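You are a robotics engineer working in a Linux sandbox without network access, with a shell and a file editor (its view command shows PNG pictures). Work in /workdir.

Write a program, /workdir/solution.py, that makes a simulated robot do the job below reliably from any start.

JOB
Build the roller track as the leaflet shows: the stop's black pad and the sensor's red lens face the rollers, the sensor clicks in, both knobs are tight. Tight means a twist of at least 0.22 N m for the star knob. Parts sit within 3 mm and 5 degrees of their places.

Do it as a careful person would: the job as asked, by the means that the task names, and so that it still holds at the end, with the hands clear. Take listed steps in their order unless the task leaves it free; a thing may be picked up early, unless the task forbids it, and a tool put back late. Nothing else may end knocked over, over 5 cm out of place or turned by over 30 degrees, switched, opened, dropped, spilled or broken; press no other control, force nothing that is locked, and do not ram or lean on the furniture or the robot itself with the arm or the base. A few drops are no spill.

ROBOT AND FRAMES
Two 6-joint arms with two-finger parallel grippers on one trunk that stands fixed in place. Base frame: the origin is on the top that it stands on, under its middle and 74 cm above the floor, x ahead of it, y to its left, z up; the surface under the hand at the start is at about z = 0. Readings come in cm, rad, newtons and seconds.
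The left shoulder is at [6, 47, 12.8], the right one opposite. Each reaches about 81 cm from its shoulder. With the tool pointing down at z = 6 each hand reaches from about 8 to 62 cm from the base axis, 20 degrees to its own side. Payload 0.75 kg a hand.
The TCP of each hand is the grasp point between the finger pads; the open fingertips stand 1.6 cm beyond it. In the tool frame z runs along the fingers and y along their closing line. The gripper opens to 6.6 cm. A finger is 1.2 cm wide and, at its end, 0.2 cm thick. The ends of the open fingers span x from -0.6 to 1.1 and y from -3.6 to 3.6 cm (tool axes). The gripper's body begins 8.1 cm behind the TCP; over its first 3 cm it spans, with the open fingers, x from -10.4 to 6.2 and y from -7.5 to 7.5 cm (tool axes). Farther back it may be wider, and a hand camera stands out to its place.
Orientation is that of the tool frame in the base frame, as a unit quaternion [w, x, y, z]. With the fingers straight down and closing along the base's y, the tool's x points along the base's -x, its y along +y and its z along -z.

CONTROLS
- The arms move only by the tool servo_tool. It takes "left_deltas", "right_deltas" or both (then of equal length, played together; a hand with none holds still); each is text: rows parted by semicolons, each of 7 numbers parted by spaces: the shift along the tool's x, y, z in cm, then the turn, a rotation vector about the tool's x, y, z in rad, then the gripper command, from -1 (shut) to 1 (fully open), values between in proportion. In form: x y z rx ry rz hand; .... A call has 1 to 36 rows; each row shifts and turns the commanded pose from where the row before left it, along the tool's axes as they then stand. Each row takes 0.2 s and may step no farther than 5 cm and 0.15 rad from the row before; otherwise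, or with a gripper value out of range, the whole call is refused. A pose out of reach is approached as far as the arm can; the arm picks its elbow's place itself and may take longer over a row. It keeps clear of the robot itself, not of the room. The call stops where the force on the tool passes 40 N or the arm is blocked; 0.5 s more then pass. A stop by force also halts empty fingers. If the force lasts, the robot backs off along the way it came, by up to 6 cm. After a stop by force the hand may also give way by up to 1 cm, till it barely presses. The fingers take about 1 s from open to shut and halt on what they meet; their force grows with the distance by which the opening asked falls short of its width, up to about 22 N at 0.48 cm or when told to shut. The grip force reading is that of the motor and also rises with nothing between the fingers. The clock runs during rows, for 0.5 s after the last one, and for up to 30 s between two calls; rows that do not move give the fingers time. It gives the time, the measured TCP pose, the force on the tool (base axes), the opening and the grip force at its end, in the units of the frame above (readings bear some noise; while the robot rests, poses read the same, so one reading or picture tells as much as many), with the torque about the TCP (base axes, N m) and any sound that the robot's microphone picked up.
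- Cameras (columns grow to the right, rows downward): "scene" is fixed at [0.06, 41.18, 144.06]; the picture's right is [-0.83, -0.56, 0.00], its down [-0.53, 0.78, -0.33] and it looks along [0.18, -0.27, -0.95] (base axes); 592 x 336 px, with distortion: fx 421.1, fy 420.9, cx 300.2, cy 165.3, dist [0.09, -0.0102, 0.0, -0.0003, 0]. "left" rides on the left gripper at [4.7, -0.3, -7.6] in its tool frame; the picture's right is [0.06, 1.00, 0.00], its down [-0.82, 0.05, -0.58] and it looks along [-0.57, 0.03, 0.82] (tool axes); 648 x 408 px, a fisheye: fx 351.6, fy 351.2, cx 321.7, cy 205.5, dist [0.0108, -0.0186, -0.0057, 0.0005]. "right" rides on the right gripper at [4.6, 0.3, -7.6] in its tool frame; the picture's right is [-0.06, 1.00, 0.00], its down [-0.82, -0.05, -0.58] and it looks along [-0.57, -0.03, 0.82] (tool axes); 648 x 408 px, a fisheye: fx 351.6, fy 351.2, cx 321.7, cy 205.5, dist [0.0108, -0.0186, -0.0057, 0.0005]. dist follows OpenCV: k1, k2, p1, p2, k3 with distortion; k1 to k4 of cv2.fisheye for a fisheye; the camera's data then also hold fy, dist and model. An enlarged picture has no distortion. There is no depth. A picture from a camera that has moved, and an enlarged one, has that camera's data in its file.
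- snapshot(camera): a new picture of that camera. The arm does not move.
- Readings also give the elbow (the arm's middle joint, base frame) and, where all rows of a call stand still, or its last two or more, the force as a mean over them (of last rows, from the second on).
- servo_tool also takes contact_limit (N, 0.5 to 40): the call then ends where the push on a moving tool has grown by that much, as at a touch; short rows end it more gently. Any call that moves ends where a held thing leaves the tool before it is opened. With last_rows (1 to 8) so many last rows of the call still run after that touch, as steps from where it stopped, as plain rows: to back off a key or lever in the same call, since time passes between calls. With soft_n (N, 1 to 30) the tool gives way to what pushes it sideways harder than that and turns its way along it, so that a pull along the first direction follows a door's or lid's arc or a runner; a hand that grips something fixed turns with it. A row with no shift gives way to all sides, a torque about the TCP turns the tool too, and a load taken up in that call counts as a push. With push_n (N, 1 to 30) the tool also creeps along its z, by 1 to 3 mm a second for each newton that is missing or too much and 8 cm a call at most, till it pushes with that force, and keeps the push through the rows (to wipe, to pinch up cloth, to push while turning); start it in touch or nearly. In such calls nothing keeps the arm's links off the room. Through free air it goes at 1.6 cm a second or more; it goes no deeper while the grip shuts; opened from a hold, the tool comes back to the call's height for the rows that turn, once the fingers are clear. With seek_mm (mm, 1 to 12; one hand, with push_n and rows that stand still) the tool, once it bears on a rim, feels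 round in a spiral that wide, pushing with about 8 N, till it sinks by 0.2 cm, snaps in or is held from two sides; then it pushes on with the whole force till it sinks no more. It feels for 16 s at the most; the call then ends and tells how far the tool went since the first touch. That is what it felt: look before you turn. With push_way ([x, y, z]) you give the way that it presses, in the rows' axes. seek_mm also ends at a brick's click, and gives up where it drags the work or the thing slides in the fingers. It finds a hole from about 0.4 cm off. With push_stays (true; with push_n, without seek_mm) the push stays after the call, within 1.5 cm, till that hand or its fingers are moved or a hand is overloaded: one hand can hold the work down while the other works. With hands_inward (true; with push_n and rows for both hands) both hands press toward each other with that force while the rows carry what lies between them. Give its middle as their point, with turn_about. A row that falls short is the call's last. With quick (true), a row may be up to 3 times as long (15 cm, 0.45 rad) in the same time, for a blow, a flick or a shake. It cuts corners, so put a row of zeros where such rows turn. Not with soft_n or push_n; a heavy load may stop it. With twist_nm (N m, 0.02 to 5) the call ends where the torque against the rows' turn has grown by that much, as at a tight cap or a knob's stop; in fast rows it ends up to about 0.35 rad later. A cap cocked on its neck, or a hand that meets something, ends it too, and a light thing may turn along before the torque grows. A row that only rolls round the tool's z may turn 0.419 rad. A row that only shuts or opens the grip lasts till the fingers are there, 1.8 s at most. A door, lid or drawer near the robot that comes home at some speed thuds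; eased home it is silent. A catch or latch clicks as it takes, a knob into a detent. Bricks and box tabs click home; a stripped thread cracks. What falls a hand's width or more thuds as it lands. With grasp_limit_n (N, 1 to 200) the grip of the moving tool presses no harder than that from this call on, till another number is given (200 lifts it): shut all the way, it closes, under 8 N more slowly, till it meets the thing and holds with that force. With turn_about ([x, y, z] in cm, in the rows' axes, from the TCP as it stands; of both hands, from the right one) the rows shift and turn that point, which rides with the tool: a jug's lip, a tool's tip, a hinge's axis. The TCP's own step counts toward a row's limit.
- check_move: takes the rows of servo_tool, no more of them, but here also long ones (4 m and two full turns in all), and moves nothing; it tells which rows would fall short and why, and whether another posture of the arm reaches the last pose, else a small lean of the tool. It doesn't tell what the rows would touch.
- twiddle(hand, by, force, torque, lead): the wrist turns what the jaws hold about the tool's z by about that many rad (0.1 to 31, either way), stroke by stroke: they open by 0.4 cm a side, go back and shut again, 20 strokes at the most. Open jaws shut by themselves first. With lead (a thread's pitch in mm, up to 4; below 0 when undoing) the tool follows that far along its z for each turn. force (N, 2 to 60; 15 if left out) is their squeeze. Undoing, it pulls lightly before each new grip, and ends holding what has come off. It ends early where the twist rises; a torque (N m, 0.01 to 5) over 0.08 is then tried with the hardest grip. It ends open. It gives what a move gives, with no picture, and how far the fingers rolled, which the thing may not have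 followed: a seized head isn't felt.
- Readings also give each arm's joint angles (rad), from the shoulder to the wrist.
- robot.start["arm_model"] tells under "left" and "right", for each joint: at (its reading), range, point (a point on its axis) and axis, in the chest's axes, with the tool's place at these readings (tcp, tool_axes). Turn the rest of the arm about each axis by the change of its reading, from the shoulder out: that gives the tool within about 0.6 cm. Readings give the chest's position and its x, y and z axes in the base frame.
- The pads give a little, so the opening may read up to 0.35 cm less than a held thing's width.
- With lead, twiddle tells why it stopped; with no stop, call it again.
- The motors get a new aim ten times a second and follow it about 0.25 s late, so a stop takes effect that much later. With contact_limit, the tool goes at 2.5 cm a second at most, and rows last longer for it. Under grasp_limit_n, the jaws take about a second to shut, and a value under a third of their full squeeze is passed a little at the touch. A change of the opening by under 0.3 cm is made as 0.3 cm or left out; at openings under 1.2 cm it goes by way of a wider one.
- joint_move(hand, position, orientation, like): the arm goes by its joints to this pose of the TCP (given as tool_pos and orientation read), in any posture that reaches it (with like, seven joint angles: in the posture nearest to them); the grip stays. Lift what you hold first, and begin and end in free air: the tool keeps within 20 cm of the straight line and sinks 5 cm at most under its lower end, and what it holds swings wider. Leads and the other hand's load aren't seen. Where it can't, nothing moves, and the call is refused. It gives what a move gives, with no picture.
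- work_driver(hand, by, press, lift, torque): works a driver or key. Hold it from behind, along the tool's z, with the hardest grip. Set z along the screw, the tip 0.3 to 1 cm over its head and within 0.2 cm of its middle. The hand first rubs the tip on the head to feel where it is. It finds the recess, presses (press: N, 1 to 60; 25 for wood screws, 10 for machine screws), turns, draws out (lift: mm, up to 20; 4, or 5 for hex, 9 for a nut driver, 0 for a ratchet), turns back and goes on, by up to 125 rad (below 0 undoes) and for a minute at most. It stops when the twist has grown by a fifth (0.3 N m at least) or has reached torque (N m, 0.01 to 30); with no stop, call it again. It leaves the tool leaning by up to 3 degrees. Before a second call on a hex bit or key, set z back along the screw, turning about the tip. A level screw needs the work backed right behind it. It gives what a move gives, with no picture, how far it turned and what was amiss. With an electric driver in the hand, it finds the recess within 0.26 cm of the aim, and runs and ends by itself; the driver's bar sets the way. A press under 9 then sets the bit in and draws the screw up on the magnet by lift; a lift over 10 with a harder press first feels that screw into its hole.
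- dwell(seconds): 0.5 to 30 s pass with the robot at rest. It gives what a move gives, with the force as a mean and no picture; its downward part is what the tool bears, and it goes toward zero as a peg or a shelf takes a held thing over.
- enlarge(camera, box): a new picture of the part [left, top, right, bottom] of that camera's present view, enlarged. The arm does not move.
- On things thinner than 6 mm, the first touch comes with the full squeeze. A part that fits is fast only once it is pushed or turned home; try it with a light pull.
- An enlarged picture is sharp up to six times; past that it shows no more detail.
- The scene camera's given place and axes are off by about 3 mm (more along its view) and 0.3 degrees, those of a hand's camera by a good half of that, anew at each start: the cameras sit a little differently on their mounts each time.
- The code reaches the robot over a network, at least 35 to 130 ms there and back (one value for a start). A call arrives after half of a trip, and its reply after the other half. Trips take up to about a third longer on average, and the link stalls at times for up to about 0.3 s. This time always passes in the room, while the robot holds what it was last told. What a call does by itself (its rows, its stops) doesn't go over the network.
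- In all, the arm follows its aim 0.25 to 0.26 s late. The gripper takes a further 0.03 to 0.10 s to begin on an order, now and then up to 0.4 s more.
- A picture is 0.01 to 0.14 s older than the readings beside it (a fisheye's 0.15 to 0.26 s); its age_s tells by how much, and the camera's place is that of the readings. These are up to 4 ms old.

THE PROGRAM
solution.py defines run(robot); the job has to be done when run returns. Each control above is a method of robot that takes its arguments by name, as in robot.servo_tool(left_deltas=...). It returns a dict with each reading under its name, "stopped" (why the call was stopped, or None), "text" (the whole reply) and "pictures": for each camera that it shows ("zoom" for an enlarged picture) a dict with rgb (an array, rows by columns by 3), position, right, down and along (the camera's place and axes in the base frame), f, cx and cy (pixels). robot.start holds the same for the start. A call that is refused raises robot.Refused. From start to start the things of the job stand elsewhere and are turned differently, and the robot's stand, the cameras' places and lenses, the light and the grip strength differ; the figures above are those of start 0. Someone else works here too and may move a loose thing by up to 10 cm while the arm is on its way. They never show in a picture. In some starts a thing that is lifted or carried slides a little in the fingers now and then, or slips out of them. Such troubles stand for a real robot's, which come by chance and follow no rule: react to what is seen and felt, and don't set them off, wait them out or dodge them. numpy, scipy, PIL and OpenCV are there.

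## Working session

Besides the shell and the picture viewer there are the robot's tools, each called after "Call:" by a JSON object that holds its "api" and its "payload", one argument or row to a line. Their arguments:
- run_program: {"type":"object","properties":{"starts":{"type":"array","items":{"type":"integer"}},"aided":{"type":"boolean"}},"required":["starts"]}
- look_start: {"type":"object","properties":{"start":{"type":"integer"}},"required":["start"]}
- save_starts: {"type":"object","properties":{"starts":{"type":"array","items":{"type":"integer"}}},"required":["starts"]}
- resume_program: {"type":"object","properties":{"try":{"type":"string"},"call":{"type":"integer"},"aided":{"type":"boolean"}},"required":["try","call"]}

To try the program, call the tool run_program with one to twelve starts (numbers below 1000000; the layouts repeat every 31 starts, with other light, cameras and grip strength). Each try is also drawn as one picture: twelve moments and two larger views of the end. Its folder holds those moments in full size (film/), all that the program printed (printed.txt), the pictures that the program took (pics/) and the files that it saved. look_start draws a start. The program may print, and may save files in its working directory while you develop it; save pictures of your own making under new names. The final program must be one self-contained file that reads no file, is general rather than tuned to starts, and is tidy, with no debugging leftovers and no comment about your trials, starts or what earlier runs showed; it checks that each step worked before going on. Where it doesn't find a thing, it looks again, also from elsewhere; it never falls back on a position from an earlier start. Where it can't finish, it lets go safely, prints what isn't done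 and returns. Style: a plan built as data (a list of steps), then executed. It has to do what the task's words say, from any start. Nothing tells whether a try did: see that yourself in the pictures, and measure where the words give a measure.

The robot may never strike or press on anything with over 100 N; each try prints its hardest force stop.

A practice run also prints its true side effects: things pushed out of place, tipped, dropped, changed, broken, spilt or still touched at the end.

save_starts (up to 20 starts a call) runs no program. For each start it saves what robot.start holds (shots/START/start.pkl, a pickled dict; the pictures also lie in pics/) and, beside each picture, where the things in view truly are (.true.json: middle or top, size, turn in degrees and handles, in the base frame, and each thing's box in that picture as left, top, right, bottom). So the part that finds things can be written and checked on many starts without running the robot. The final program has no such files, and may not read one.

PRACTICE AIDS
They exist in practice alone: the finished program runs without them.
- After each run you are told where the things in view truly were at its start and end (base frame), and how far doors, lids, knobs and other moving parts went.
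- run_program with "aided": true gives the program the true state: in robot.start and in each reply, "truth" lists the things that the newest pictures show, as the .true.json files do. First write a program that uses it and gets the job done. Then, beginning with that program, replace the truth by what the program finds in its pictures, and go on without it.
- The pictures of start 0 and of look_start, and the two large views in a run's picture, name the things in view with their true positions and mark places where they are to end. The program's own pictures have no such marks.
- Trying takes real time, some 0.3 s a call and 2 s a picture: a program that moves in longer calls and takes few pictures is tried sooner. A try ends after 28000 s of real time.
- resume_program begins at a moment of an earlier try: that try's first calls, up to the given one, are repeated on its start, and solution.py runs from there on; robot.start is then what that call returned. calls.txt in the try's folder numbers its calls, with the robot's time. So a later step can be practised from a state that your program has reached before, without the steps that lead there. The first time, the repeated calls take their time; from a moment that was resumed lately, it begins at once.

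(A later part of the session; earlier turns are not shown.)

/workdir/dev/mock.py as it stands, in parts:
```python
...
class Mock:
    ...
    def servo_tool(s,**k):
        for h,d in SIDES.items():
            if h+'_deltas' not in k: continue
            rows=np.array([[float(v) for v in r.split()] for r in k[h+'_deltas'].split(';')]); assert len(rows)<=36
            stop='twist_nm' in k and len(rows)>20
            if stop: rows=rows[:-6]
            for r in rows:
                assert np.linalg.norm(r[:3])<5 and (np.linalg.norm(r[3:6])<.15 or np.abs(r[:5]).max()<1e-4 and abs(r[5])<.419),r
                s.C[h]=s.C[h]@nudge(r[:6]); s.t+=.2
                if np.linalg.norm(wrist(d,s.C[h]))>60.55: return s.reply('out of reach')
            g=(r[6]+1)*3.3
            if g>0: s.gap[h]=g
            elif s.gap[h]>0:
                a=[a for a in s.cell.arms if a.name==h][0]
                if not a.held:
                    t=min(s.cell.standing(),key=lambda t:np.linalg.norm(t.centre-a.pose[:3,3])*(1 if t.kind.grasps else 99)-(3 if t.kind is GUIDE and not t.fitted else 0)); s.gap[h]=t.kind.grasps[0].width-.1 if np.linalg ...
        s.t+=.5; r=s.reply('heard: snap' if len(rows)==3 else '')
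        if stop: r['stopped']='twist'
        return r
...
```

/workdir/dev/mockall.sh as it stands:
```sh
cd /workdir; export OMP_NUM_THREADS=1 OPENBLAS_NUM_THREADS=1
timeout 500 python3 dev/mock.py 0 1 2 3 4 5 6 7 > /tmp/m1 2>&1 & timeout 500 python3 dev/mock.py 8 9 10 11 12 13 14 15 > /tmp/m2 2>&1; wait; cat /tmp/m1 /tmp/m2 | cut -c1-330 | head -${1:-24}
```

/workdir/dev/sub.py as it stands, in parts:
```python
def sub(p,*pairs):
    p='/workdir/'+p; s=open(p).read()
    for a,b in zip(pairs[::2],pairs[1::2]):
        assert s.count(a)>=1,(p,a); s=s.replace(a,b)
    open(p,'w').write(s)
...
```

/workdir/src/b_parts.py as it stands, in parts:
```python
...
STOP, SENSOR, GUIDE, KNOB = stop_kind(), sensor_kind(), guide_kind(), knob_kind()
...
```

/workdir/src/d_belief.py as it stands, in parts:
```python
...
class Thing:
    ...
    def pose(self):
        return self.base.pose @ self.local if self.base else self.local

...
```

```bash
cd /workdir && cat src/h_skills.py src/z_plan.py
```

```text
# --------------------------------------------------------------------------------------
# Taking parts up and setting them down
# --------------------------------------------------------------------------------------

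IN_FINGERS = np.r_[0.2, 0.04, 0.2, 1 * DEG, 2 * DEG, 0.7 * DEG]      # the doubt about a part just grasped
SLIDING = np.array([1, 0, 1, 0, 1, 0])                               # the ways in which the pads leave it free
SLIPPED = np.r_[0.9, 0, 0.9, 0, 10 * DEG, 0]                         # how far it may have gone in them


def inspect(cell, arm, thing, shift):
    """Looks at a thing and its neighbours with the hand's camera, and tells how far it lies from where it was thought."""
    outline = cell.outline([thing])
    group = [t for t in cell.standing() if t.kind.tint and (t.base is None or t is thing)
             and (t is thing or distance(outline, [t.body]).min() < 6)]
    for member in [t for t in group if t.base is None and t is not cell.frame]:
        member.loosen(on_bench(shift, shift * 40 / member.kind.shape.radius))
    view, first = cell.picture(arm.camera), shift > 0.3
    if thing.kind.mix_ups and first:
        cell.sort_out(arm.camera, view, thing)
    seen, gone = cell.measure(arm.camera, view, group, [(thing, on_bench(1.5, 10))] if thing.base is None else [])
    if thing not in seen or first and thing.kind in ROLLERS and cell.roller_sort(arm.camera, view, thing) not in (None, thing.kind):
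        gone.append(thing)
    for lost in [t for t in gone if t is not cell.frame]:
        if lost.found:
            cell.miss(lost)
    if not all(t.found for t in group):
        raise Setback(f"the {gone[-1].kind.name} is not where it was")
    return np.linalg.norm(cell.outline([thing]) - outline, axis=1).max()


def pick(cell, thing, seat):
    """Takes a thing up in the way that suits its seat, and returns the arm that holds it."""
    for _ in range(3):
        transfer = plan_transfer(cell, thing, seat)
        if not transfer:
            raise Setback(f"no way is seen to bring the {thing.kind.name} to its place")
        arm, grasp = transfer.arm, transfer.grasp
        cell.park(cell.other(arm))
        arm.set_opening(WIDE)
        if not cell.hover(arm, thing.pose @ grasp.pose, 8, 3):
            cell.view_from(arm, thing.centre, 24)
        if inspect(cell, arm, thing, 0.4) < 1:
            break
    arm.set_opening(grasp.width + SLACK)
    cell.travel(arm, arm.within_reach(thing.pose @ grasp.pose @ pose((0, 0, -2.8)), STRETCH - 0.01))
    if inspect(cell, arm, thing, 0.1) > 1:
        raise Setback(f"the {thing.kind.name} has been moved")
    tool = thing.pose @ grasp.pose
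    arm.settle(arm.within_reach(tool @ pose((0, 0, -2.8)), STRETCH), box((-3, 3), (0,), (0,)), 0.3, 2)
    arm.line(tool)
    arm.settle(tool, box((-3, 3), (0,), (0,)), 0.14, 4)
    if inspect(cell, arm, thing, 0.05) > 0.7:
        raise Setback(f"the {thing.kind.name} has been moved")
    before = inverse(arm.pose) @ thing.pose
    arm.set_opening(0)
    DEV.log("GRIP", thing.kind.name, arm.gap, difference(tool, arm.pose) / ([1] * 3 + [DEG] * 3))  #D
    if abs(arm.gap - grasp.width + 0.08) > 0.35:
        arm.set_opening(grasp.width + SLACK)
        raise Setback(f"the {thing.kind.name} was not grasped")
    # The pads centre the thing between them and square it up; the rest stays as it was seen.
    arm.hold(thing, nudge(difference(pose(), before @ grasp.pose) * SLIDING) @ inverse(grasp.pose), IN_FINGERS)
    arm.line(arm.within_reach(raised(arm.pose, 1.5), STRETCH + 0.15), 0.5)
    arm.line(arm.within_reach(raised(arm.pose, 3)))
    return arm


def withdraw(arm, by=4.0):
    """Draws the open fingers back from what they are around."""
    for share in (0.5, 0.5):
        arm.line(arm.within_reach(arm.pose @ pose((0, 0, -by * share)), STRETCH + 0.15))


def release(arm, place, spread, base=None):
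    thing, arm.held = arm.held, None
    arm.set_opening(min(arm.gap + SLACK, WIDE))
    thing.put(place, spread, base)
    withdraw(arm)
    arm.set_opening(WIDE)


def tool_for(arm, place, height=0.0):
    """The pose of the tool that has the held thing so high above a place."""
    return raised(place, height) @ inverse(arm.held.local)


def sight_load(cell, arm, cameras):
    """Measures how the thing sits in the fingers and where the frame is beside it. Tells whether the frame showed."""
    thing, shown = arm.held, []
    thing.loosen(IN_FINGERS * SLIDING)
    for camera in cameras:
        view = cell.picture(camera, None if camera is arm.camera else cell.outline([thing]))
        shown += cell.measure(camera, view, [thing, cell.frame], [(thing, SLIPPED), (cell.frame, on_bench(1.2, 3))])[0]
    DEV.log("inhand", thing.local[:3, 3], turn_vector(thing.local) / DEG, "sd", np.sqrt(np.diag(cell.belief.covariance)[thing.span]) / ([1] * 3 + [DEG] * 3))  #D
    if thing not in shown:
        put_aside(cell, arm)
        raise Setback(f"the {thing.kind.name} is not seen in the fingers")
    return cell.frame in shown


def set_down(cell, arm, spot):
    cell.hover(arm, tool_for(arm, spot), up=3)
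    sight_load(cell, arm, [arm.camera, cell.scene])
    arm.line(arm.within_reach(tool_for(arm, spot, 1), STRETCH))
    arm.settle(tool_for(arm, spot, 1), apply(arm.held.local, arm.held.kind.skin[:8]), 0.2, 3)
    arm.line(tool_for(arm, spot, -0.2), 0.4, free=False)
    release(arm, spot, on_bench(0.3, 4))


def put_aside(cell, arm):
    """Lays what the hand holds on the bench, however it sits in the fingers; it has to be looked for afterwards."""
    thing, tool = arm.held, way_down(cell, arm)
    cell.travel(arm, raised(tool, 1.2))
    arm.line(tool, 0.2, free=False)
    release(arm, thing.pose, on_bench(1, 10))
    cell.miss(thing)


def bring(cell, thing, seat):
    """Gets the thing into a hand that can put it on its seat, and returns that hand's arm."""
    for _ in range(6):
        arm = thing.base if thing.base in cell.arms else pick(cell, thing, seat)
        transfer = plan_transfer(cell, thing, seat)
        if not transfer:
            put_aside(cell, arm)
            break
        if transfer.spot is None:
            return arm
        set_down(cell, arm, transfer.spot)
    raise Setback(f"the {thing.kind.name} does not come into a fit grasp")


# --------------------------------------------------------------------------------------
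# Fitting parts to the frame
# --------------------------------------------------------------------------------------

ON_SEAT = np.r_[0.15, 0.15, 0.3, 1.5 * DEG, 1.5 * DEG, 0.7 * DEG]    # the doubt about a part just let go
LEAD = 0.125 / (2 * np.pi)      # how far a knob goes down for each rad
THREAD = 33.0                   # how far it turns from the top of its stud to the rail
AROUND_KNOB = 5.2               # the opening with which the fingers swing past it
TIGHT = 0.42                    # the twist read at the wrist, in N m, with a margin for its friction


class Seat:
    """A part's pose on the frame.

    `gates` are the heights above it at which the part may catch on its way in, `aim` is how
    closely it has to be lined up, `lean` how far the hand may lean while it puts it there, and
    `roll` how far the hand has to be free to turn.
    """

    def __init__(self, place, gates, aim, lean=55 * DEG, roll=0.0):
        self.pose, self.gates, self.aim, self.lean, self.roll = place, gates, aim, lean, roll


def handiest(cell, arm, tools, seat):
    """Which of the poses of the tool suits the arm best at this seat, and how far the hand can turn on from it."""
    angles = np.linspace(0, seat.roll, 13 if seat.roll else 1)
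    rolled = np.concatenate([tools @ flat(0, 0, angle) for angle in angles])
    free = cell.clearance(arm, rolled, AROUND_KNOB, cell.things, loaded=False).reshape(len(angles), -1) > 0.7
    free &= arm.side * (arm.joints(tools) - arm.offsets)[:, 5] - angles[:, None] > -2.6
    steps = np.cumprod(free, axis=0).sum(axis=0)
    best = (arm.strain(tools) - 3 * steps).argmin()
    return best, angles[max(steps[best] - 1, 0)]


def line_up(cell, thing, seat):
    """Holds the part just over its seat.

    Returns the arm, the seat's pose turned as the part will lie, and how far the hand can turn there.
    """
    top, places = seat.gates[0], np.array([seat.pose @ twin for twin in thing.kind.twins])
    for _ in range(4):
        arm = bring(cell, thing, seat)
        DEV.checkpoint(cell)  #D
        best, roll = handiest(cell, arm, tool_for(arm, cell.frame.pose @ places, top + 0.6), seat)
        place, goal = places[best], cell.frame.pose @ places[best]
        if not cell.hover(arm, tool_for(arm, goal, top + 0.5), up=1.5):
            raise Setback(f"there is no room for the {thing.kind.name} over its place")
        cell.frame.loosen(on_bench(0.08, 0.25))
        before = tool_for(arm, goal)
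        if not sight_load(cell, arm, [arm.camera, cell.scene, cell.other(arm).camera]):
            cell.miss(cell.frame)
            raise Setback("the frame is not where it was")
        way = difference(before, tool_for(arm, cell.frame.pose @ place))
        if np.linalg.norm(way[:3]) < 0.8 and np.linalg.norm(way[3:]) < 4 * DEG:
            break
    tool = tool_for(arm, cell.frame.pose @ place, top + 0.5)
    arm.line(tool)
    arm.settle(tool, apply(thing.local, thing.kind.skin[:8]), seat.aim)
    return arm, place, roll


def lower(cell, arm, seat, place):
    """Lowers the part through its gates, feeling about where it catches."""
    thing, goal = arm.held, cell.frame.pose @ place

    def above(gate):
        return thing.centre[2] - apply(goal, thing.kind.shape.centre)[2] > gate - 0.25

    for gate in seat.gates:
        if above(gate):
            arm.line(tool_for(arm, goal, max(gate - 0.7, -0.1)), 0.3, free=False)
        DEV.log("gate", gate, difference(goal, thing.pose) / ([1] * 3 + [DEG] * 3), arm.force)  #D
        if above(gate):
            DEV.log("CAUGHT")  #D
            arm.feel_for_hole(8, 3)
            DEV.log("sought", difference(goal, thing.pose) / ([1] * 3 + [DEG] * 3), arm.force)  #D
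        if above(gate):
            raise Setback(f"the {thing.kind.name} does not go in")


def is_fast(arm):
    """Tries with a light pull whether what the hand holds is fast."""
    low = arm.pose
    arm.line(raised(low, 0.4), 0.3, free=False)
    rise, pull = arm.pose[2, 3] - low[2, 3], -arm.force[2]
    DEV.log("pulled", arm.force, "rise %.2f" % rise)  #D
    arm.line(raised(low, -0.1), 0.3, free=False)
    return rise < 0.12 or rise < 0.25 and pull > 8


def lay_in(cell, thing, seat):
    arm, place, _ = line_up(cell, thing, seat)
    lower(cell, arm, seat, place)
    if arm.aim_known:
        arm.line(tool_for(arm, cell.frame.pose @ place, -0.2), 0.3, free=False)
    DEV.log("down", difference(cell.frame.pose @ place, thing.pose) / ([1] * 3 + [DEG] * 3), arm.force)  #D
    release(arm, place, ON_SEAT, cell.frame)
    return arm


def over_top(cell, arm, thing):
    """The handiest pose of the tool that has the shut fingertips on the middle of the thing's top."""
    top = apply(thing.pose, (0, 0, thing.kind.shape.corners[:, 2].max()))
    leans = [turn(lean * DEG) for lean in box(range(-20, 21, 10), range(-20, 21, 10), (0,))]
    tools = np.array([pose(top, lean @ rot_z(yaw * DEG) @ DOWN) for lean in leans for yaw in range(0, 360, 30)])
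    tools = tools @ pose((-0.42, 0, -TIP))
    costs = np.maximum(arm.strain(tools), arm.strain(raised(tools, 1.5))) + 30 * (1 + tools[:, 2, 2])
    return tools[np.where(cell.clearance(arm, tools, 0, [thing]) > 0.08, costs, np.inf).argmin()]


def click_in(cell, thing, seat):
    """Stands the part in its socket, then pushes on its top, harder and harder, till it is heard to click."""
    if not is_seated(cell, thing, seat) or thing.tries % 2:
        cell.sounds, thing.arm = "", lay_in(cell, thing, seat)
        check_seated(cell, thing.arm, thing, seat)
    arm = thing.arm
    if not clicked(cell):
        arm.set_opening(0)
        grasp = inverse(thing.pose) @ over_top(cell, arm, thing)
        cell.hover(arm, thing.pose @ grasp, up=1.5)
        cell.measure(arm.camera, cell.picture(arm.camera), [thing, cell.frame])
        arm.line(raised(thing.pose @ grasp, 0.5))
        arm.settle(raised(thing.pose @ grasp, 0.5), np.array([(0.42, 0, TIP)]), 0.12, 4)
        arm.line(thing.pose @ grasp, 0.3, free=False)
        for _ in range(12):
            if clicked(cell) or arm.force[2] > 32 or arm.bear_down(3.5)["cut short"]:
                break
            DEV.log("pressed", (arm.pose - thing.pose @ grasp)[:3, 3], arm.force)  #D
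        arm.line(arm.within_reach(raised(thing.pose @ grasp, 1.5), STRETCH), 0.4, free=False)
        arm.set_opening(WIDE)
    if not clicked(cell):
        raise Setback(f"the {thing.kind.name} does not click in")
    return arm


def clicked(cell):
    return "snap" in cell.sounds or "click" in cell.sounds


def start_thread(cell, knob, seat):
    """Sets the knob on its stud and turns it, till a light pull finds it fast. Returns the arm."""
    for _ in range(5):
        arm, place, roll = line_up(cell, knob, seat)
        arm.line(tool_for(arm, cell.frame.pose @ place, seat.gates[0] - 0.4), 0.3, free=False)
        DEV.log("touch", difference(cell.frame.pose @ place, knob.pose) / ([1] * 3 + [DEG] * 3), arm.force)  #D
        arm.roll(roll)
        DEV.log("turned", difference(cell.frame.pose @ place, knob.pose) / ([1] * 3 + [DEG] * 3), arm.force)  #D
        if is_fast(arm):
            knob.turned, knob.arm = roll, arm
            leave_on_stud(cell, arm, knob, seat)
            return arm
        arm.roll(-roll)
        arm.line(raised(arm.pose, 1.5), 0.3, free=False)
    raise Setback("the knob does not take to its thread")


def leave_on_stud(cell, arm, knob, seat):
    """Opens the fingers around a knob that is on its thread."""
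    yaw, height = heading(inverse(cell.frame.pose) @ arm.pose), max(THREAD - knob.turned, 0) * LEAD
    knob.put(seat.pose @ flat(0, 0, yaw, height), np.r_[0.03, 0.03, 0.05, 0, 0, 4 * DEG], cell.frame)
    arm.held = None
    arm.set_opening(AROUND_KNOB)


def stroke(cell, arm, knob, seat):
    """Grips the knob square and on its axis, and turns it. Returns how far, and the twist if it stalled."""
    tools = np.array([knob.pose @ flat(0, 0, k * np.pi / 3) @ KNOB.grasps[0].pose for k in range(6)])
    best, roll = handiest(cell, arm, tools, seat)
    if np.linalg.norm((tools[best] - arm.pose)[:3, 3]) > 1:
        arm.set_opening(AROUND_KNOB)
        cell.hover(arm, tools[best], 2.5)
        arm.line(tools[best])
    arm.roll(arm.side * (arm.q - arm.joints(tools[best]))[5], 0.35)
    cell.frame.loosen(on_bench(0.15, 0.3))
    seen, _ = cell.measure(arm.camera, cell.picture(arm.camera), [knob, cell.frame], [(knob, np.r_[0, 0, 0.3, 0, 0, 15 * DEG])])
    if knob in seen:
        arm.settle(knob.pose @ flat(0, 0, best * np.pi / 3) @ KNOB.grasps[0].pose, box((-1.5, 1.5), (0,), (0,)), 0.1, 3)
    arm.set_opening(0)
    if arm.gap < 2.5:
        cell.miss(knob)
        raise Setback("the knob is not on its stud")
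    gone, twist = arm.roll(roll, 0.3 if knob.turned + roll < THREAD - 3 else 0.12, twist_nm=0.15), 0.0
    DEV.log("stroke %.2f total %.1f" % (gone, knob.turned + gone), arm.force, arm.torque, "gap", arm.gap)  #D
    for _ in range(10 if gone < roll - 0.1 else 0):
        gone += arm.roll(0.05, 0.02)
        twist = max(twist, -arm.torque @ arm.pose[:3, 2])
        DEV.log("twist %.2f" % (-arm.torque @ arm.pose[:3, 2]))  #D
        if twist > TIGHT:
            break
    knob.turned += gone
    leave_on_stud(cell, arm, knob, seat)
    return gone, twist


def screw_on(cell, knob, seat):
    """Turns the knob till it is tight; short of the thread's length, only a second stall at the same place counts."""
    arm, stalled = knob.arm if knob.turned else start_thread(cell, knob, seat), False
    for _ in range(24):
        gone, twist = stroke(cell, arm, knob, seat)
        if twist > TIGHT and knob.turned > THREAD - 4 or stalled and gone < 0.7 and twist > TIGHT - 0.08:
            withdraw(arm)
            arm.set_opening(WIDE)
            return arm
        stalled = twist > TIGHT - 0.08
    raise Setback("the knob does not come tight")


def is_seated(cell, thing, seat):
    """Whether the thing, as last seen, lies on the seat."""
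    if thing.base is not cell.frame:
        return False
    skin = thing.kind.skin if thing.kind not in (*ROLLERS, KNOB) else thing.kind.axis
    off = [np.abs(apply(thing.local, skin) - apply(seat.pose @ twin, skin)).max(axis=0) for twin in thing.kind.twins]
    DEV.log("SEATED?", thing.kind.name, min(off, key=max), thing.local[:3, 3])  #D
    return (np.array(off) < (0.35, 0.35, 0.5)).all(axis=1).any()


def check_seated(cell, arm, thing, seat):
    """Looks at a part that has just been let go; if it seems amiss, from the other cameras too."""
    cell.frame.loosen(on_bench(0.1, 0.3))
    cell.hover(arm, arm.pose, up=5)
    shown = False
    for camera in (arm.camera, cell.scene, cell.other(arm).camera):
        view = cell.picture(camera, None if camera is arm.camera else cell.outline([thing]))
        shown |= thing in cell.measure(camera, view, [thing, cell.frame], [(thing, 4 * ON_SEAT)])[0]
        if shown and is_seated(cell, thing, seat):
            return
    if not shown:
        cell.miss(thing)
    raise Setback(f"the {thing.kind.name} does not lie in its place")
# --------------------------------------------------------------------------------------
# The plan, in the leaflet's order
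# --------------------------------------------------------------------------------------

Step = collections.namedtuple("Step", "name kind skill seat")

PLAN = [
    *[Step(f"{kind.name} in slot {k + 1}", kind, lay_in, Seat(pose((SLOTS[k], 0, 3.4)), [1.05], 0.15))
      for k, kind in enumerate([STEEL] * 4 + [BRAKE] * 2)],
    Step("end stop in its slot", STOP, lay_in, Seat(pose((16.3, 0, 1.45)), [2.65, 1.15], 0.09)),
    Step("sensor clicked in", SENSOR, click_in, Seat(pose((13.7, 14.1, 2.2)), [1.2], 0.09)),
    *[Step(f"guide rail {k + 1} on its pins", GUIDE, lay_in, Seat(pose((0, y, SIDE_TOP)), [2.32, 1.21], 0.08))
      for k, y in enumerate((SIDE_Y, -SIDE_Y))],
    *[Step(f"star knob {k + 1} tight", KNOB, screw_on, Seat(pose((0, y, 5.67)), [0.75], 0.06, lean=8 * DEG, roll=240 * DEG))
      for k, y in enumerate((SIDE_Y, -SIDE_Y))],
]
TRIES = 8


def part_for(cell, step):
    """The part to use in a step: the one in a hand or on the frame, else the nearest that has not given trouble."""
    parts = [t for t in cell.things if t.kind is step.kind and not t.fitted]
    if not any(t.found for t in parts):
        cell.search(parts)
        cell.look_for_lost()
    if not any(t.found for t in parts):
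        raise Setback(f"no {step.kind.name} is to be seen")
    seat = (cell.frame.pose @ step.seat.pose)[:3, 3]
    return min([t for t in parts if t.found],
               key=lambda t: (t.base not in cell.arms + [cell.frame], t.tries // 3, np.linalg.norm(t.centre - seat)))


def recover(cell):
    """Gets the hands into free air after a setback, and notes what has fallen."""
    for arm in cell.arms:
        if arm.held and arm.gap < 0.5:
            cell.miss(arm.held)
            arm.held = None
        if not arm.held and not arm.opening:
            arm.set_opening(min(arm.gap + SLACK, WIDE))
        for _ in range(4):
            if cell.clearance(arm, [arm.pose], arm.gap)[0] < 1:
                way = raised(arm.pose, 2) if arm.held else arm.pose @ pose((0, 0, -2))
                arm.line(arm.within_reach(way, STRETCH + 0.15), 0.5, free=False)


def attempt(cell, name, action):
    """Tries an action again and again, recovering in between. Tells whether it got done."""
    for count in range(TRIES):
        DEV.log("==== STEP", name, count)  #D
        DEV.checkpoint(cell)  #D
        try:
            if count:
                recover(cell)
            action()
            return True
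        except Setback as setback:
            print(f"{name}: {setback}")
            DEV.log("SETBACK", setback)  #D
    return False


def carry_out(cell, step):
    cell.look_for_lost()
    cell.find_frame()
    part = part_for(cell, step)
    part.tries += 1
    check_seated(cell, step.skill(cell, part, step.seat), part, step.seat)
    part.fitted = True


def finish(cell):
    """Sets down whatever is still held, and takes the hands clear."""
    for arm in cell.arms:
        if arm.held:
            put_aside(cell, arm)
    for arm in cell.arms:
        cell.park(arm)


def run(robot):
    cell, steps = Cell(robot), list(PLAN)  #F
    cell, steps = DEV.restore(robot) or Cell(robot), [PLAN[k] for k in DEV.opt.get("steps", range(12))]  #D
    if "resume" in DEV.opt or attempt(cell, "survey", cell.survey):  #D
    if attempt(cell, "survey", cell.survey):  #F
        DEV.state(cell)  #D
        if DEV.opt.get("recover"): recover(cell)  #D
        while steps and attempt(cell, steps[0].name, functools.partial(carry_out, cell, steps[0])):
            steps.pop(0)
    if not attempt(cell, "hands clear", functools.partial(finish, cell)):
        print("Not done: hands clear")
    print("Not done: " + ", ".join(step.name for step in steps) if steps else "The roller track is built.")
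    DEV.state(cell)  #D
```

```bash
cd /workdir && cat dev/hooks.py dev/build.py dev/ld.py dev/sub.py dev/lg.sh dev/fm.py; nproc; free -g; ls
```

```text
import os,pickle,time,json
import numpy as np, cv2
np.set_printoptions(precision=2,suppress=True,linewidth=220)
class Dev:
    def __init__(s,G): s.G=G; s.f=None; s.n=0; s.t=0; s.calls=0; s.pic=0; s.truth={}; s.moves=[]; s.t0=time.time(); s.keep=True
    def log(s,*a):
        if s.f is None: s.f=open('dev.log','w')
        print('%d|%.0f'%(s.calls,s.t),*a,file=s.f,flush=True)
    def called(s,cell,name,args,r):
        s.calls+=1; s.t=r.get('t',s.t); s.cell=cell
        if r.get('pictures'): s.pic+=1
        if r.get('truth'): s.truth=r['truth']
        extra=[l for l in r['text'].split('\n') if not l.startswith(('left_','right_','t:','chest','taken')) and 'joints allow' not in l and 'times; it has' not in l]
        if extra or r.get('stopped'): s.log('  >>',name,{k:v for k,v in args.items() if 'deltas' not in k},r.get('stopped'),'|'.join(extra)[:500])
    def moved(s,arm,goal,way,run,free,r):
        s.moves.append((arm.name,goal,arm.read,arm.aim,way,run,free,arm.held and arm.held.kind.name,arm.force,s.calls))
        if len(s.moves)%20==0: s.save()
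    def save(s): pickle.dump(s.moves,open('moves.pkl','wb'))
    def err(s,t):
        G=s.G; names={'frame':'track frame','cradle':'roller cradle','sensor':'photo sensor'}
        tr=s.truth['things'] if isinstance(s.truth,dict) and 'things' in s.truth else s.truth
        c=[x for x in tr or [] if isinstance(x,dict) and x.get('name')==names.get(t.kind.name,t.kind.name)]
        if not c: return ''
        p=G['apply'](t.pose,(2.25,1.4,3.2)) if t.kind.name=='frame' else t.centre
        x=min(c,key=lambda x:np.linalg.norm(x['centre']-p)); return 'e'+str(np.round(p-x['centre'],2))
    def fitted(s,cell,eye,things,fit,tag=''):
        G=s.G; s.n+=1; v=fit.view; P=fit.poses; out=[]
        for k,t in enumerate(things):
            d=G['difference'](G['inverse'](fit.start[0])@fit.start[k+1],G['inverse'](P[0])@P[k+1])
            out.append('%s m%.2f n%.0f d%.2f/%.1f %s'%(t.kind.name,fit.match[k],fit.shown[k],np.linalg.norm(d[:3]),np.degrees(np.linalg.norm(d[3:])),s.err(t)))
        s.log('fit#%d'%s.n,tag,eye.name,'z' if not v.fisheye and not any(v.dist) else '','x%.1f'%np.linalg.norm(fit.x),' ; '.join(out))
        im=np.ascontiguousarray(v.rgb).copy()
        for _,e,_ in fit.edges():
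            o,st=e.search(2.5)
            for p,oo,ss in zip(e.pixels,o,st):
                c=(0,255,0) if ss>0 and abs(oo)<1.2 else (255,0,255) if ss==0 else (255,128,0)
                cv2.circle(im,tuple(int(x) for x in p*16),10,c,-1,cv2.LINE_AA,4)
        os.makedirs('fits',exist_ok=True); cv2.imwrite('fits/%03d.jpg'%s.n,im[...,::-1],[1,92])
        if s.keep:
            kinds={id(K.shape):n for n,K in G.items() if isinstance(K,G['Kind'])}; kinds.update({id(S):n for n,S in G.items() if isinstance(S,G['Shape'])}); kinds.update({id(S):k for k,S in G['FINGERS'].items()})
            nm=lambda B:[(kinds[id(a)],b) for a,b in B]
            vv={k:x for k,x in v.__dict__.items() if k not in('image','rgb')}
            pickle.dump(dict(view=vv,png=cv2.imencode('.png',v.rgb)[1],start=fit.start,shapes=[kinds[id(x)] for x in fit.shapes],root=fit.root,x=fit.x,others=nm(fit.others),riders=nm(fit.riders),eye=eye.name,truth=s.truth),open('fits/%03d.pkl'%s.n,'wb'))
    def state(s,cell):
        for a in cell.arms: s.log(a.name,'off',np.degrees(a.offsets),'sd',np.degrees(np.sqrt(np.diag(cell.belief.covariance)[a.offset_span])),'sag',np.degrees(a.sag),'fr',np.degrees(a.friction))
        for t in cell.things:
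            if t.found: s.log('  ',t.kind.name,t.centre,'%.0f'%np.degrees(s.G['heading'](t.pose)),s.err(t))
        s.log('real %.0fs cpu %.0fs pics %d'%(time.time()-s.t0,time.process_time(),s.pic)); s.save()
    def _names(s): return {id(v):k for k,v in s.G.items() if isinstance(v,(s.G['Kind'],s.G['Shape'])) or isinstance(v,type) and v.__module__==s.G['Kind'].__module__}
    def checkpoint(s,cell):
        if s.opt.get('mock'): return
        N=s._names(); N[id(cell.robot)]='robot'
        class P(pickle.Pickler):
            def persistent_id(p,o): return N.get(id(o))
            def reducer_override(p,o):
                if isinstance(o,s.G['View']): return (object.__new__,(type(o),),{k:v for k,v in o.__dict__.items() if k not in('rgb','image')})
                if id(type(o)) in N and not isinstance(o,(type,tuple)): return (object.__new__,(type(o),),o.__dict__)
                return NotImplemented
        os.makedirs('cp',exist_ok=True); P(open('cp/%d.pkl'%s.calls,'wb')).dump(cell)
    def restore(s,robot):
        if 'resume' not in s.opt: return None
        import glob
        run,call=s.opt['resume']
        class U(pickle.Unpickler):
            def persistent_load(p,n): return robot if n=='robot' else s.G[n]
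        s.calls=call; cell=U(open(glob.glob('/workdir/runs/%s/cp/%d.pkl'%(run,call))[0],'rb')).load(); return cell
    def peek(s,cell,arm):
        if s.opt.get('mock') or not s.opt.get('peek'): return
        cell.picture(cell.other(arm).camera,cell.outline([arm.held]))
        tr=s.truth['things'] if isinstance(s.truth,dict) and 'things' in s.truth else s.truth
        s.log('PEEK',[(x['name'],x['centre'],x['yaw'],x['tilt']) for x in tr or [] if x['name'] in('star knob','guide rail','track frame','photo sensor') and x['centre'][2]>2])
import glob,sys,re
final='--final' in sys.argv
src=''.join(open(f).read().rstrip('\n')+'\n\n\n' for f in sorted(glob.glob('/workdir/src/*.py'))).rstrip('\n')+'\n'
if final:
    src=''.join(l for l in src.splitlines(True) if not l.rstrip().endswith('#D')).replace('  #F\n','\n'); assert 'DEV' not in src
else:
    src=''.join(l for l in src.splitlines(True) if not l.rstrip().endswith('#F'))
    opts=[a for a in sys.argv[1:] if '=' in a]
    src=src.replace('DEG = np.pi / 180\n','import sys; sys.path.insert(0,"/workdir/dev"); import hooks; DEV=hooks.Dev(globals()); DEV.opt=dict(%s)\nDEG = np.pi / 180\n'%','.join(opts),1)
open('/workdir/solution.py','w').write(src); compile(src,'solution.py','exec'); print(len(src.splitlines()),'lines')
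import glob,json,pickle,sys,os,time
sys.path.insert(0,"/workdir/dev"); import hooks; DEV=hooks.Dev(globals()); DEV.opt={}; DEV.f=sys.stdout
for _f in sorted(glob.glob('/workdir/src/*.py')): exec(compile(''.join('\n' if l.rstrip().endswith('#F') else l for l in open(_f)),_f,'exec'))
np.set_printoptions(precision=2,suppress=True,linewidth=170)
def q2R(q): return Rotation.from_quat([q[1],q[2],q[3],q[0]]).as_matrix()
def overlay(view,edges,scale=2,search=2.5):
    im=cv2.resize(view.rgb,None,fx=scale,fy=scale,interpolation=cv2.INTER_CUBIC)
    for e in edges:
        if not len(e) or e.view is not view: continue
        o,s=e.search(search)
        for p,n,oo,ss in zip(e.pixels,e.across,o,s):
            c=(0,255,0) if ss>0 and abs(oo)<1.2 else (255,0,255) if ss==0 else (255,128,0)
            cv2.circle(im,tuple(int(v) for v in ((p+.5)*scale-.5)*16),12,c,-1,cv2.LINE_AA,4)
    return im
def show(ims,cols=2,out='a'):
    w=max(i.shape[1] for i in ims); h=max(i.shape[0] for i in ims); M=np.zeros((h*((len(ims)+cols-1)//cols),w*cols,3),np.uint8)
    for k,i in enumerate(ims): M[k//cols*h:k//cols*h+i.shape[0],k%cols*w:k%cols*w+i.shape[1]]=i
    cv2.imwrite(f'/workdir/pics/{out}.png',M[...,::-1])
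def tpose(t):
    T=flat(*t['centre'][:2],t['yaw']*DEG)
    return T@pose((-2.25,-1.4,0)) if t['name']=='track frame' else T
def loadfit(run,n):
    d=pickle.load(open(glob.glob(f'/workdir/runs/{run}*/fits/{n:03d}.pkl')[0],'rb')); v=View.__new__(View); v.__dict__.update(d['view'])
    v.rgb=cv2.imdecode(d['png'],1); v.image=cv2.GaussianBlur(v.rgb.astype(np.float32),(0,0),0.7)
    def sh(n):
        x=FINGERS[n] if isinstance(n,int) else globals()[n]
        return x.shape if isinstance(x,Kind) else x
    f=Fit(v,d['start'][0],[(sh(a),b) for a,b in zip(d['shapes'],d['start'][1:])],np.eye(len(d['root'])),[(sh(a),b) for a,b in d['others']],[(sh(a),b) for a,b in d['riders']])
    f.root=d['root']; f.x=np.zeros(len(d['x'])); f.x0=d['x']; f.d=d; return f
def ov(f,scale=1): return overlay(f.view,[e for _,e,_ in f.edges()],scale)
def parfit(fits,make,P,steps,rounds=2):
    """coordinate search on shape parameters for the summed score"""
    def val(P):
        S=make(P); t=0
        for f in fits: f.shapes[0]=S; x=f.x.copy(); f.refine((4,3)); t+=f.match[0]; f.xn=f.x; f.x=x
        return t/len(fits)
    best=val(P)
    for s in steps:
      for r in range(rounds):
        for k in P:
            for d in (s,-s):
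                Q=dict(P); Q[k]+=d; v=val(Q)
                if v>best:
                    best,P=v,Q
                    for f in fits: f.x=f.xn
                    break
      print(s,round(best,3),{k:round(v,3) for k,v in P.items()})
    val(P); return P
def loadcell(run,call):
    import glob
    G=globals()
    class U(pickle.Unpickler):
        def persistent_load(p,n): return None if n=='robot' else G[n]
    return U(open(glob.glob('/workdir/runs/%s*/cp/%d.pkl'%(run,call))[0],'rb')).load()
def why(c,arm,tool,gap,without=()):
    pts,r=hand_balls(gap); P=np.vstack([apply(tool,pts),arm.balls(tool[None])[0]]); r=np.r_[r,np.full(6,6.)]
    for n,b in [('top',(TOP,pose())),('trunk',(TRUNK,pose()))]+[(t.kind.name,t.body) for t in c.standing(without)]+[('other',b) for b in c.other(arm).bodies()]:
        d=distance(P,[b],8.5)-r
        if d.min()<1.5: print('   ',n,'%.2f'%d.min(),d.argmin(),len(d),P[d.argmin()])
def sub(p,*pairs):
    p='/workdir/'+p; s=open(p).read()
    for a,b in zip(pairs[::2],pairs[1::2]):
        assert s.count(a)>=1,(p,a); s=s.replace(a,b)
    open(p,'w').write(s)
def cut(p,a,b,new):
    p='/workdir/'+p; s=open(p).read(); i=s.index(a); j=s.index(b,i) if b else len(s); open(p,'w').write(s[:i]+new+s[j:])
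#!/bin/bash
# lg.sh RUN [pattern] [width]
for d in /workdir/runs/$1*; do echo "## $d"; grep -E "${2:-STEP|GRIP|gate|down|SEATED|CAUGHT|sought|>>|SETB|real|pressed|touch|turned|pulled|PEEK|NOT F}" $d/dev.log | sed -E "s/'push_way': \[[^]]*\]//; s/\|stopped in row.*//; s/; the commanded pose is now the measured one//; s/left joints allow.*//" | cut -c1-${3:-210}; done
import sys,glob; sys.path.insert(0,'/workdir/dev')
from mont import mont
import argparse
a=argparse.ArgumentParser(); a.add_argument('run'); a.add_argument('n',nargs='+'); a.add_argument('-c',type=int,default=2); a.add_argument('-o',default='a'); a.add_argument('-s',type=float,default=1)
a=a.parse_args(); d=sorted(glob.glob(f'/workdir/runs/{a.run}*'))[0]
mont([f'{d}/fits/{int(n):03d}.jpg' for n in a.n],f'/workdir/pics/{a.o}.png',a.c,False,a.s)
2
               total        used        free      shared  buff/cache   available
Mem:               3           0           3           0           0           3
Swap:              0           0           0
dev
pics
runs
shots
solution.py
src
start0
```

```bash
cd /workdir && python3 - <<'E'
exec(open('dev/sub.py').read())
sub('dev/mock.py',"<6 and a.pose[2,3]<7.7 else 0","<6 and not (t.kind is SENSOR and t.base is s.cell.frame) and (t.kind is KNOB or a.pose[2,3]<7.7) else 0")
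E
time bash dev/mockall.sh 40
```

```text
0 623s 301 calls cpu 6  L0+0 L0+0 R0+0 R0+0 R0+0 L0+0 R0+0 R6+6/R0+0 L0+0 R5+6 L0+0 L1+0  set()
1 721s 333 calls cpu 11  L0+0 R0+0 L0+0 R0+0 R0+0 L0+0 R1+1 R1+1/L6+8 R3+3/L2+1 L0+3 L0+0 L1+1/R0+0  set()
2 635s 310 calls cpu 9  L0+0 L0+0 R0+0 R0+0 R0+0 L0+0 R0+0 R0+0/R4+8/R0+0 R1+2 L0+0 L1+0 L0+0  set()
3 638s 313 calls cpu 15  L0+0 L0+0 R0+1 R0+0 R0+0 L0+1 R0+0 R2+0/R6+6/R0+0 R3+3 L0+0 L1+2 L0+0  set()
4 674s 320 calls cpu 7  L0+0 R0+0 L1+0 R0+0 L0+1 R0+0 R0+0 R1+1/R5+9 R0+0 L0+0 L0+0/R0+0 L0+0  set()
5 745s 350 calls cpu 50  L0+0 L0+0 R0+0 R0+0 R0+0 L0+0/R0+0 R0+0 R1+1/L6+8/R0+0 L1+4 R0+0 L0+0/R0+0 L4+0  set()
6 675s 315 calls cpu 8  R0+0 L0+0 R0+0 L0+0 R0+1 L0+0 R1+0/L2+0 R0+0/L5+8 L0+0 R4+3 L0+0 L0+0  set()
7 648s 327 calls cpu 34  L0+0 L0+0 R0+0 R0+0 R0+0 L0+0/R0+0 R0+0 R6+6/R0+0 R0+0 L2+0 L0+0/R0+0 L0+0  set()
8 637s 314 calls cpu 12  L0+0 L0+0 R0+1 R1+1 R0+0 L0+1 R0+0 R3+0/R4+8/R0+1 R3+5 L0+0 L0+2 L6+0  set()
9 614s 297 calls cpu 5  L0+0 L0+0 R0+1 R0+0 R0+0 L0+0 R1+0 R5+6/R0+0 L3+3 L0+0 L0+0 L0+0  set()
10 632s 314 calls cpu 13  L0+0 L0+0 R0+1 R0+0 R0+0 L0+0 R0+0 R0+0/R4+8/R0+1 R3+3 L0+0 L0+2 L2+0  set()
11 652s 328 calls cpu 24  L0+0 L0+0 R0+0 R0+0 R0+0 L0+0/R0+0 R0+0 R7+4/R0+0 R0+0 L0+0 L1+1/R0+0 L1+0  set()
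12 665s 314 calls cpu 6  R0+0 L0+0 R0+0 L0+1 R0+0 L1+2 R1+0 R7+6/L0+0 L0+0 R1+0 L0+0 L1+1/R0+0  set()
13 632s 302 calls cpu 5  L0+1 R0+0 L0+0 R1+0 R0+0 L0+0 R2+0 R8+11 R3+1 L0+0 L1+2/R0+0 L0+0  set()
14 689s 319 calls cpu 10  L0+0 R0+0 L1+0 R0+0 R0+0 L0+0 R2+0 R4+2/L6+8 L0+0 R1+1 L0+0 L2+1/R0+0  set()
15 1585s 1066 calls cpu 10  L0+0 L0+0 R0+0 R0+0 R0+0 L1+4 R1+0 R0+0/R7+5 L0+0 R0+0 L0+2 L3+1/L0+0! ! ! ! ! ! ! !  {'the knob does not come tight'}
real	2m19.609s
user	3m41.835s
sys	0m2.647s
```

```bash
cd /workdir && grep -E "stroke|SETB" /tmp/mock15.log | sed -n '12,40p' | cut -c1-150; python3 dev/build.py
```

```text
293|567 stroke 1.05 total 9.4 [0 0 0] [0 0 1] gap 3.15
297|572 stroke 1.05 total 10.5 [0 0 0] [0 0 1] gap 3.15
301|576 stroke 1.05 total 11.5 [0 0 0] [0 0 1] gap 3.15
305|580 stroke 1.05 total 12.6 [0 0 0] [0 0 1] gap 3.15
309|584 stroke 1.05 total 13.6 [0 0 0] [0 0 1] gap 3.15
313|588 stroke 1.05 total 14.7 [0 0 0] [0 0 1] gap 3.15
317|593 stroke 1.05 total 15.7 [0 0 0] [0 0 1] gap 3.15
321|597 stroke 1.05 total 16.8 [0 0 0] [0 0 1] gap 3.15
325|601 stroke 1.05 total 17.8 [0 0 0] [0 0 1] gap 3.15
329|605 stroke 1.05 total 18.8 [0 0 0] [0 0 1] gap 3.15
333|609 stroke 1.05 total 19.9 [0 0 0] [0 0 1] gap 3.15
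337|614 stroke 1.05 total 20.9 [0 0 0] [0 0 1] gap 3.15
341|618 stroke 1.05 total 22.0 [0 0 0] [0 0 1] gap 3.15
345|622 stroke 1.05 total 23.0 [0 0 0] [0 0 1] gap 3.15
349|626 stroke 1.05 total 24.1 [0 0 0] [0 0 1] gap 3.15
353|630 stroke 1.05 total 25.1 [0 0 0] [0 0 1] gap 3.15
357|635 stroke 1.05 total 26.2 [0 0 0] [0 0 1] gap 3.15
361|639 stroke 1.05 total 27.2 [0 0 0] [0 0 1] gap 3.15
365|643 stroke 1.05 total 28.3 [0 0 0] [0 0 1] gap 3.15
370|648 stroke 1.05 total 29.3 [0 0 0] [0 0 1] gap 3.15
371|649 SETBACK the knob does not come tight
377|661 stroke 1.05 total 30.4 [0 0 0] [0 0 1] gap 3.15
381|666 stroke 1.05 total 31.4 [0 0 0] [0 0 1] gap 3.15
385|672 stroke 1.05 total 32.5 [0 0 0] [0 0 1] gap 3.15
389|677 stroke 1.05 total 33.5 [0 0 0] [0 0 1] gap 3.15
393|682 stroke 1.05 total 34.6 [0 0 0] [0 0 1] gap 3.15
397|687 stroke 1.05 total 35.6 [0 0 0] [0 0 1] gap 3.15
401|692 stroke 1.05 total 36.6 [0 0 0] [0 0 1] gap 3.15
405|698 stroke 1.05 total 37.7 [0 0 0] [0 0 1] gap 3.15
2001 lines
```

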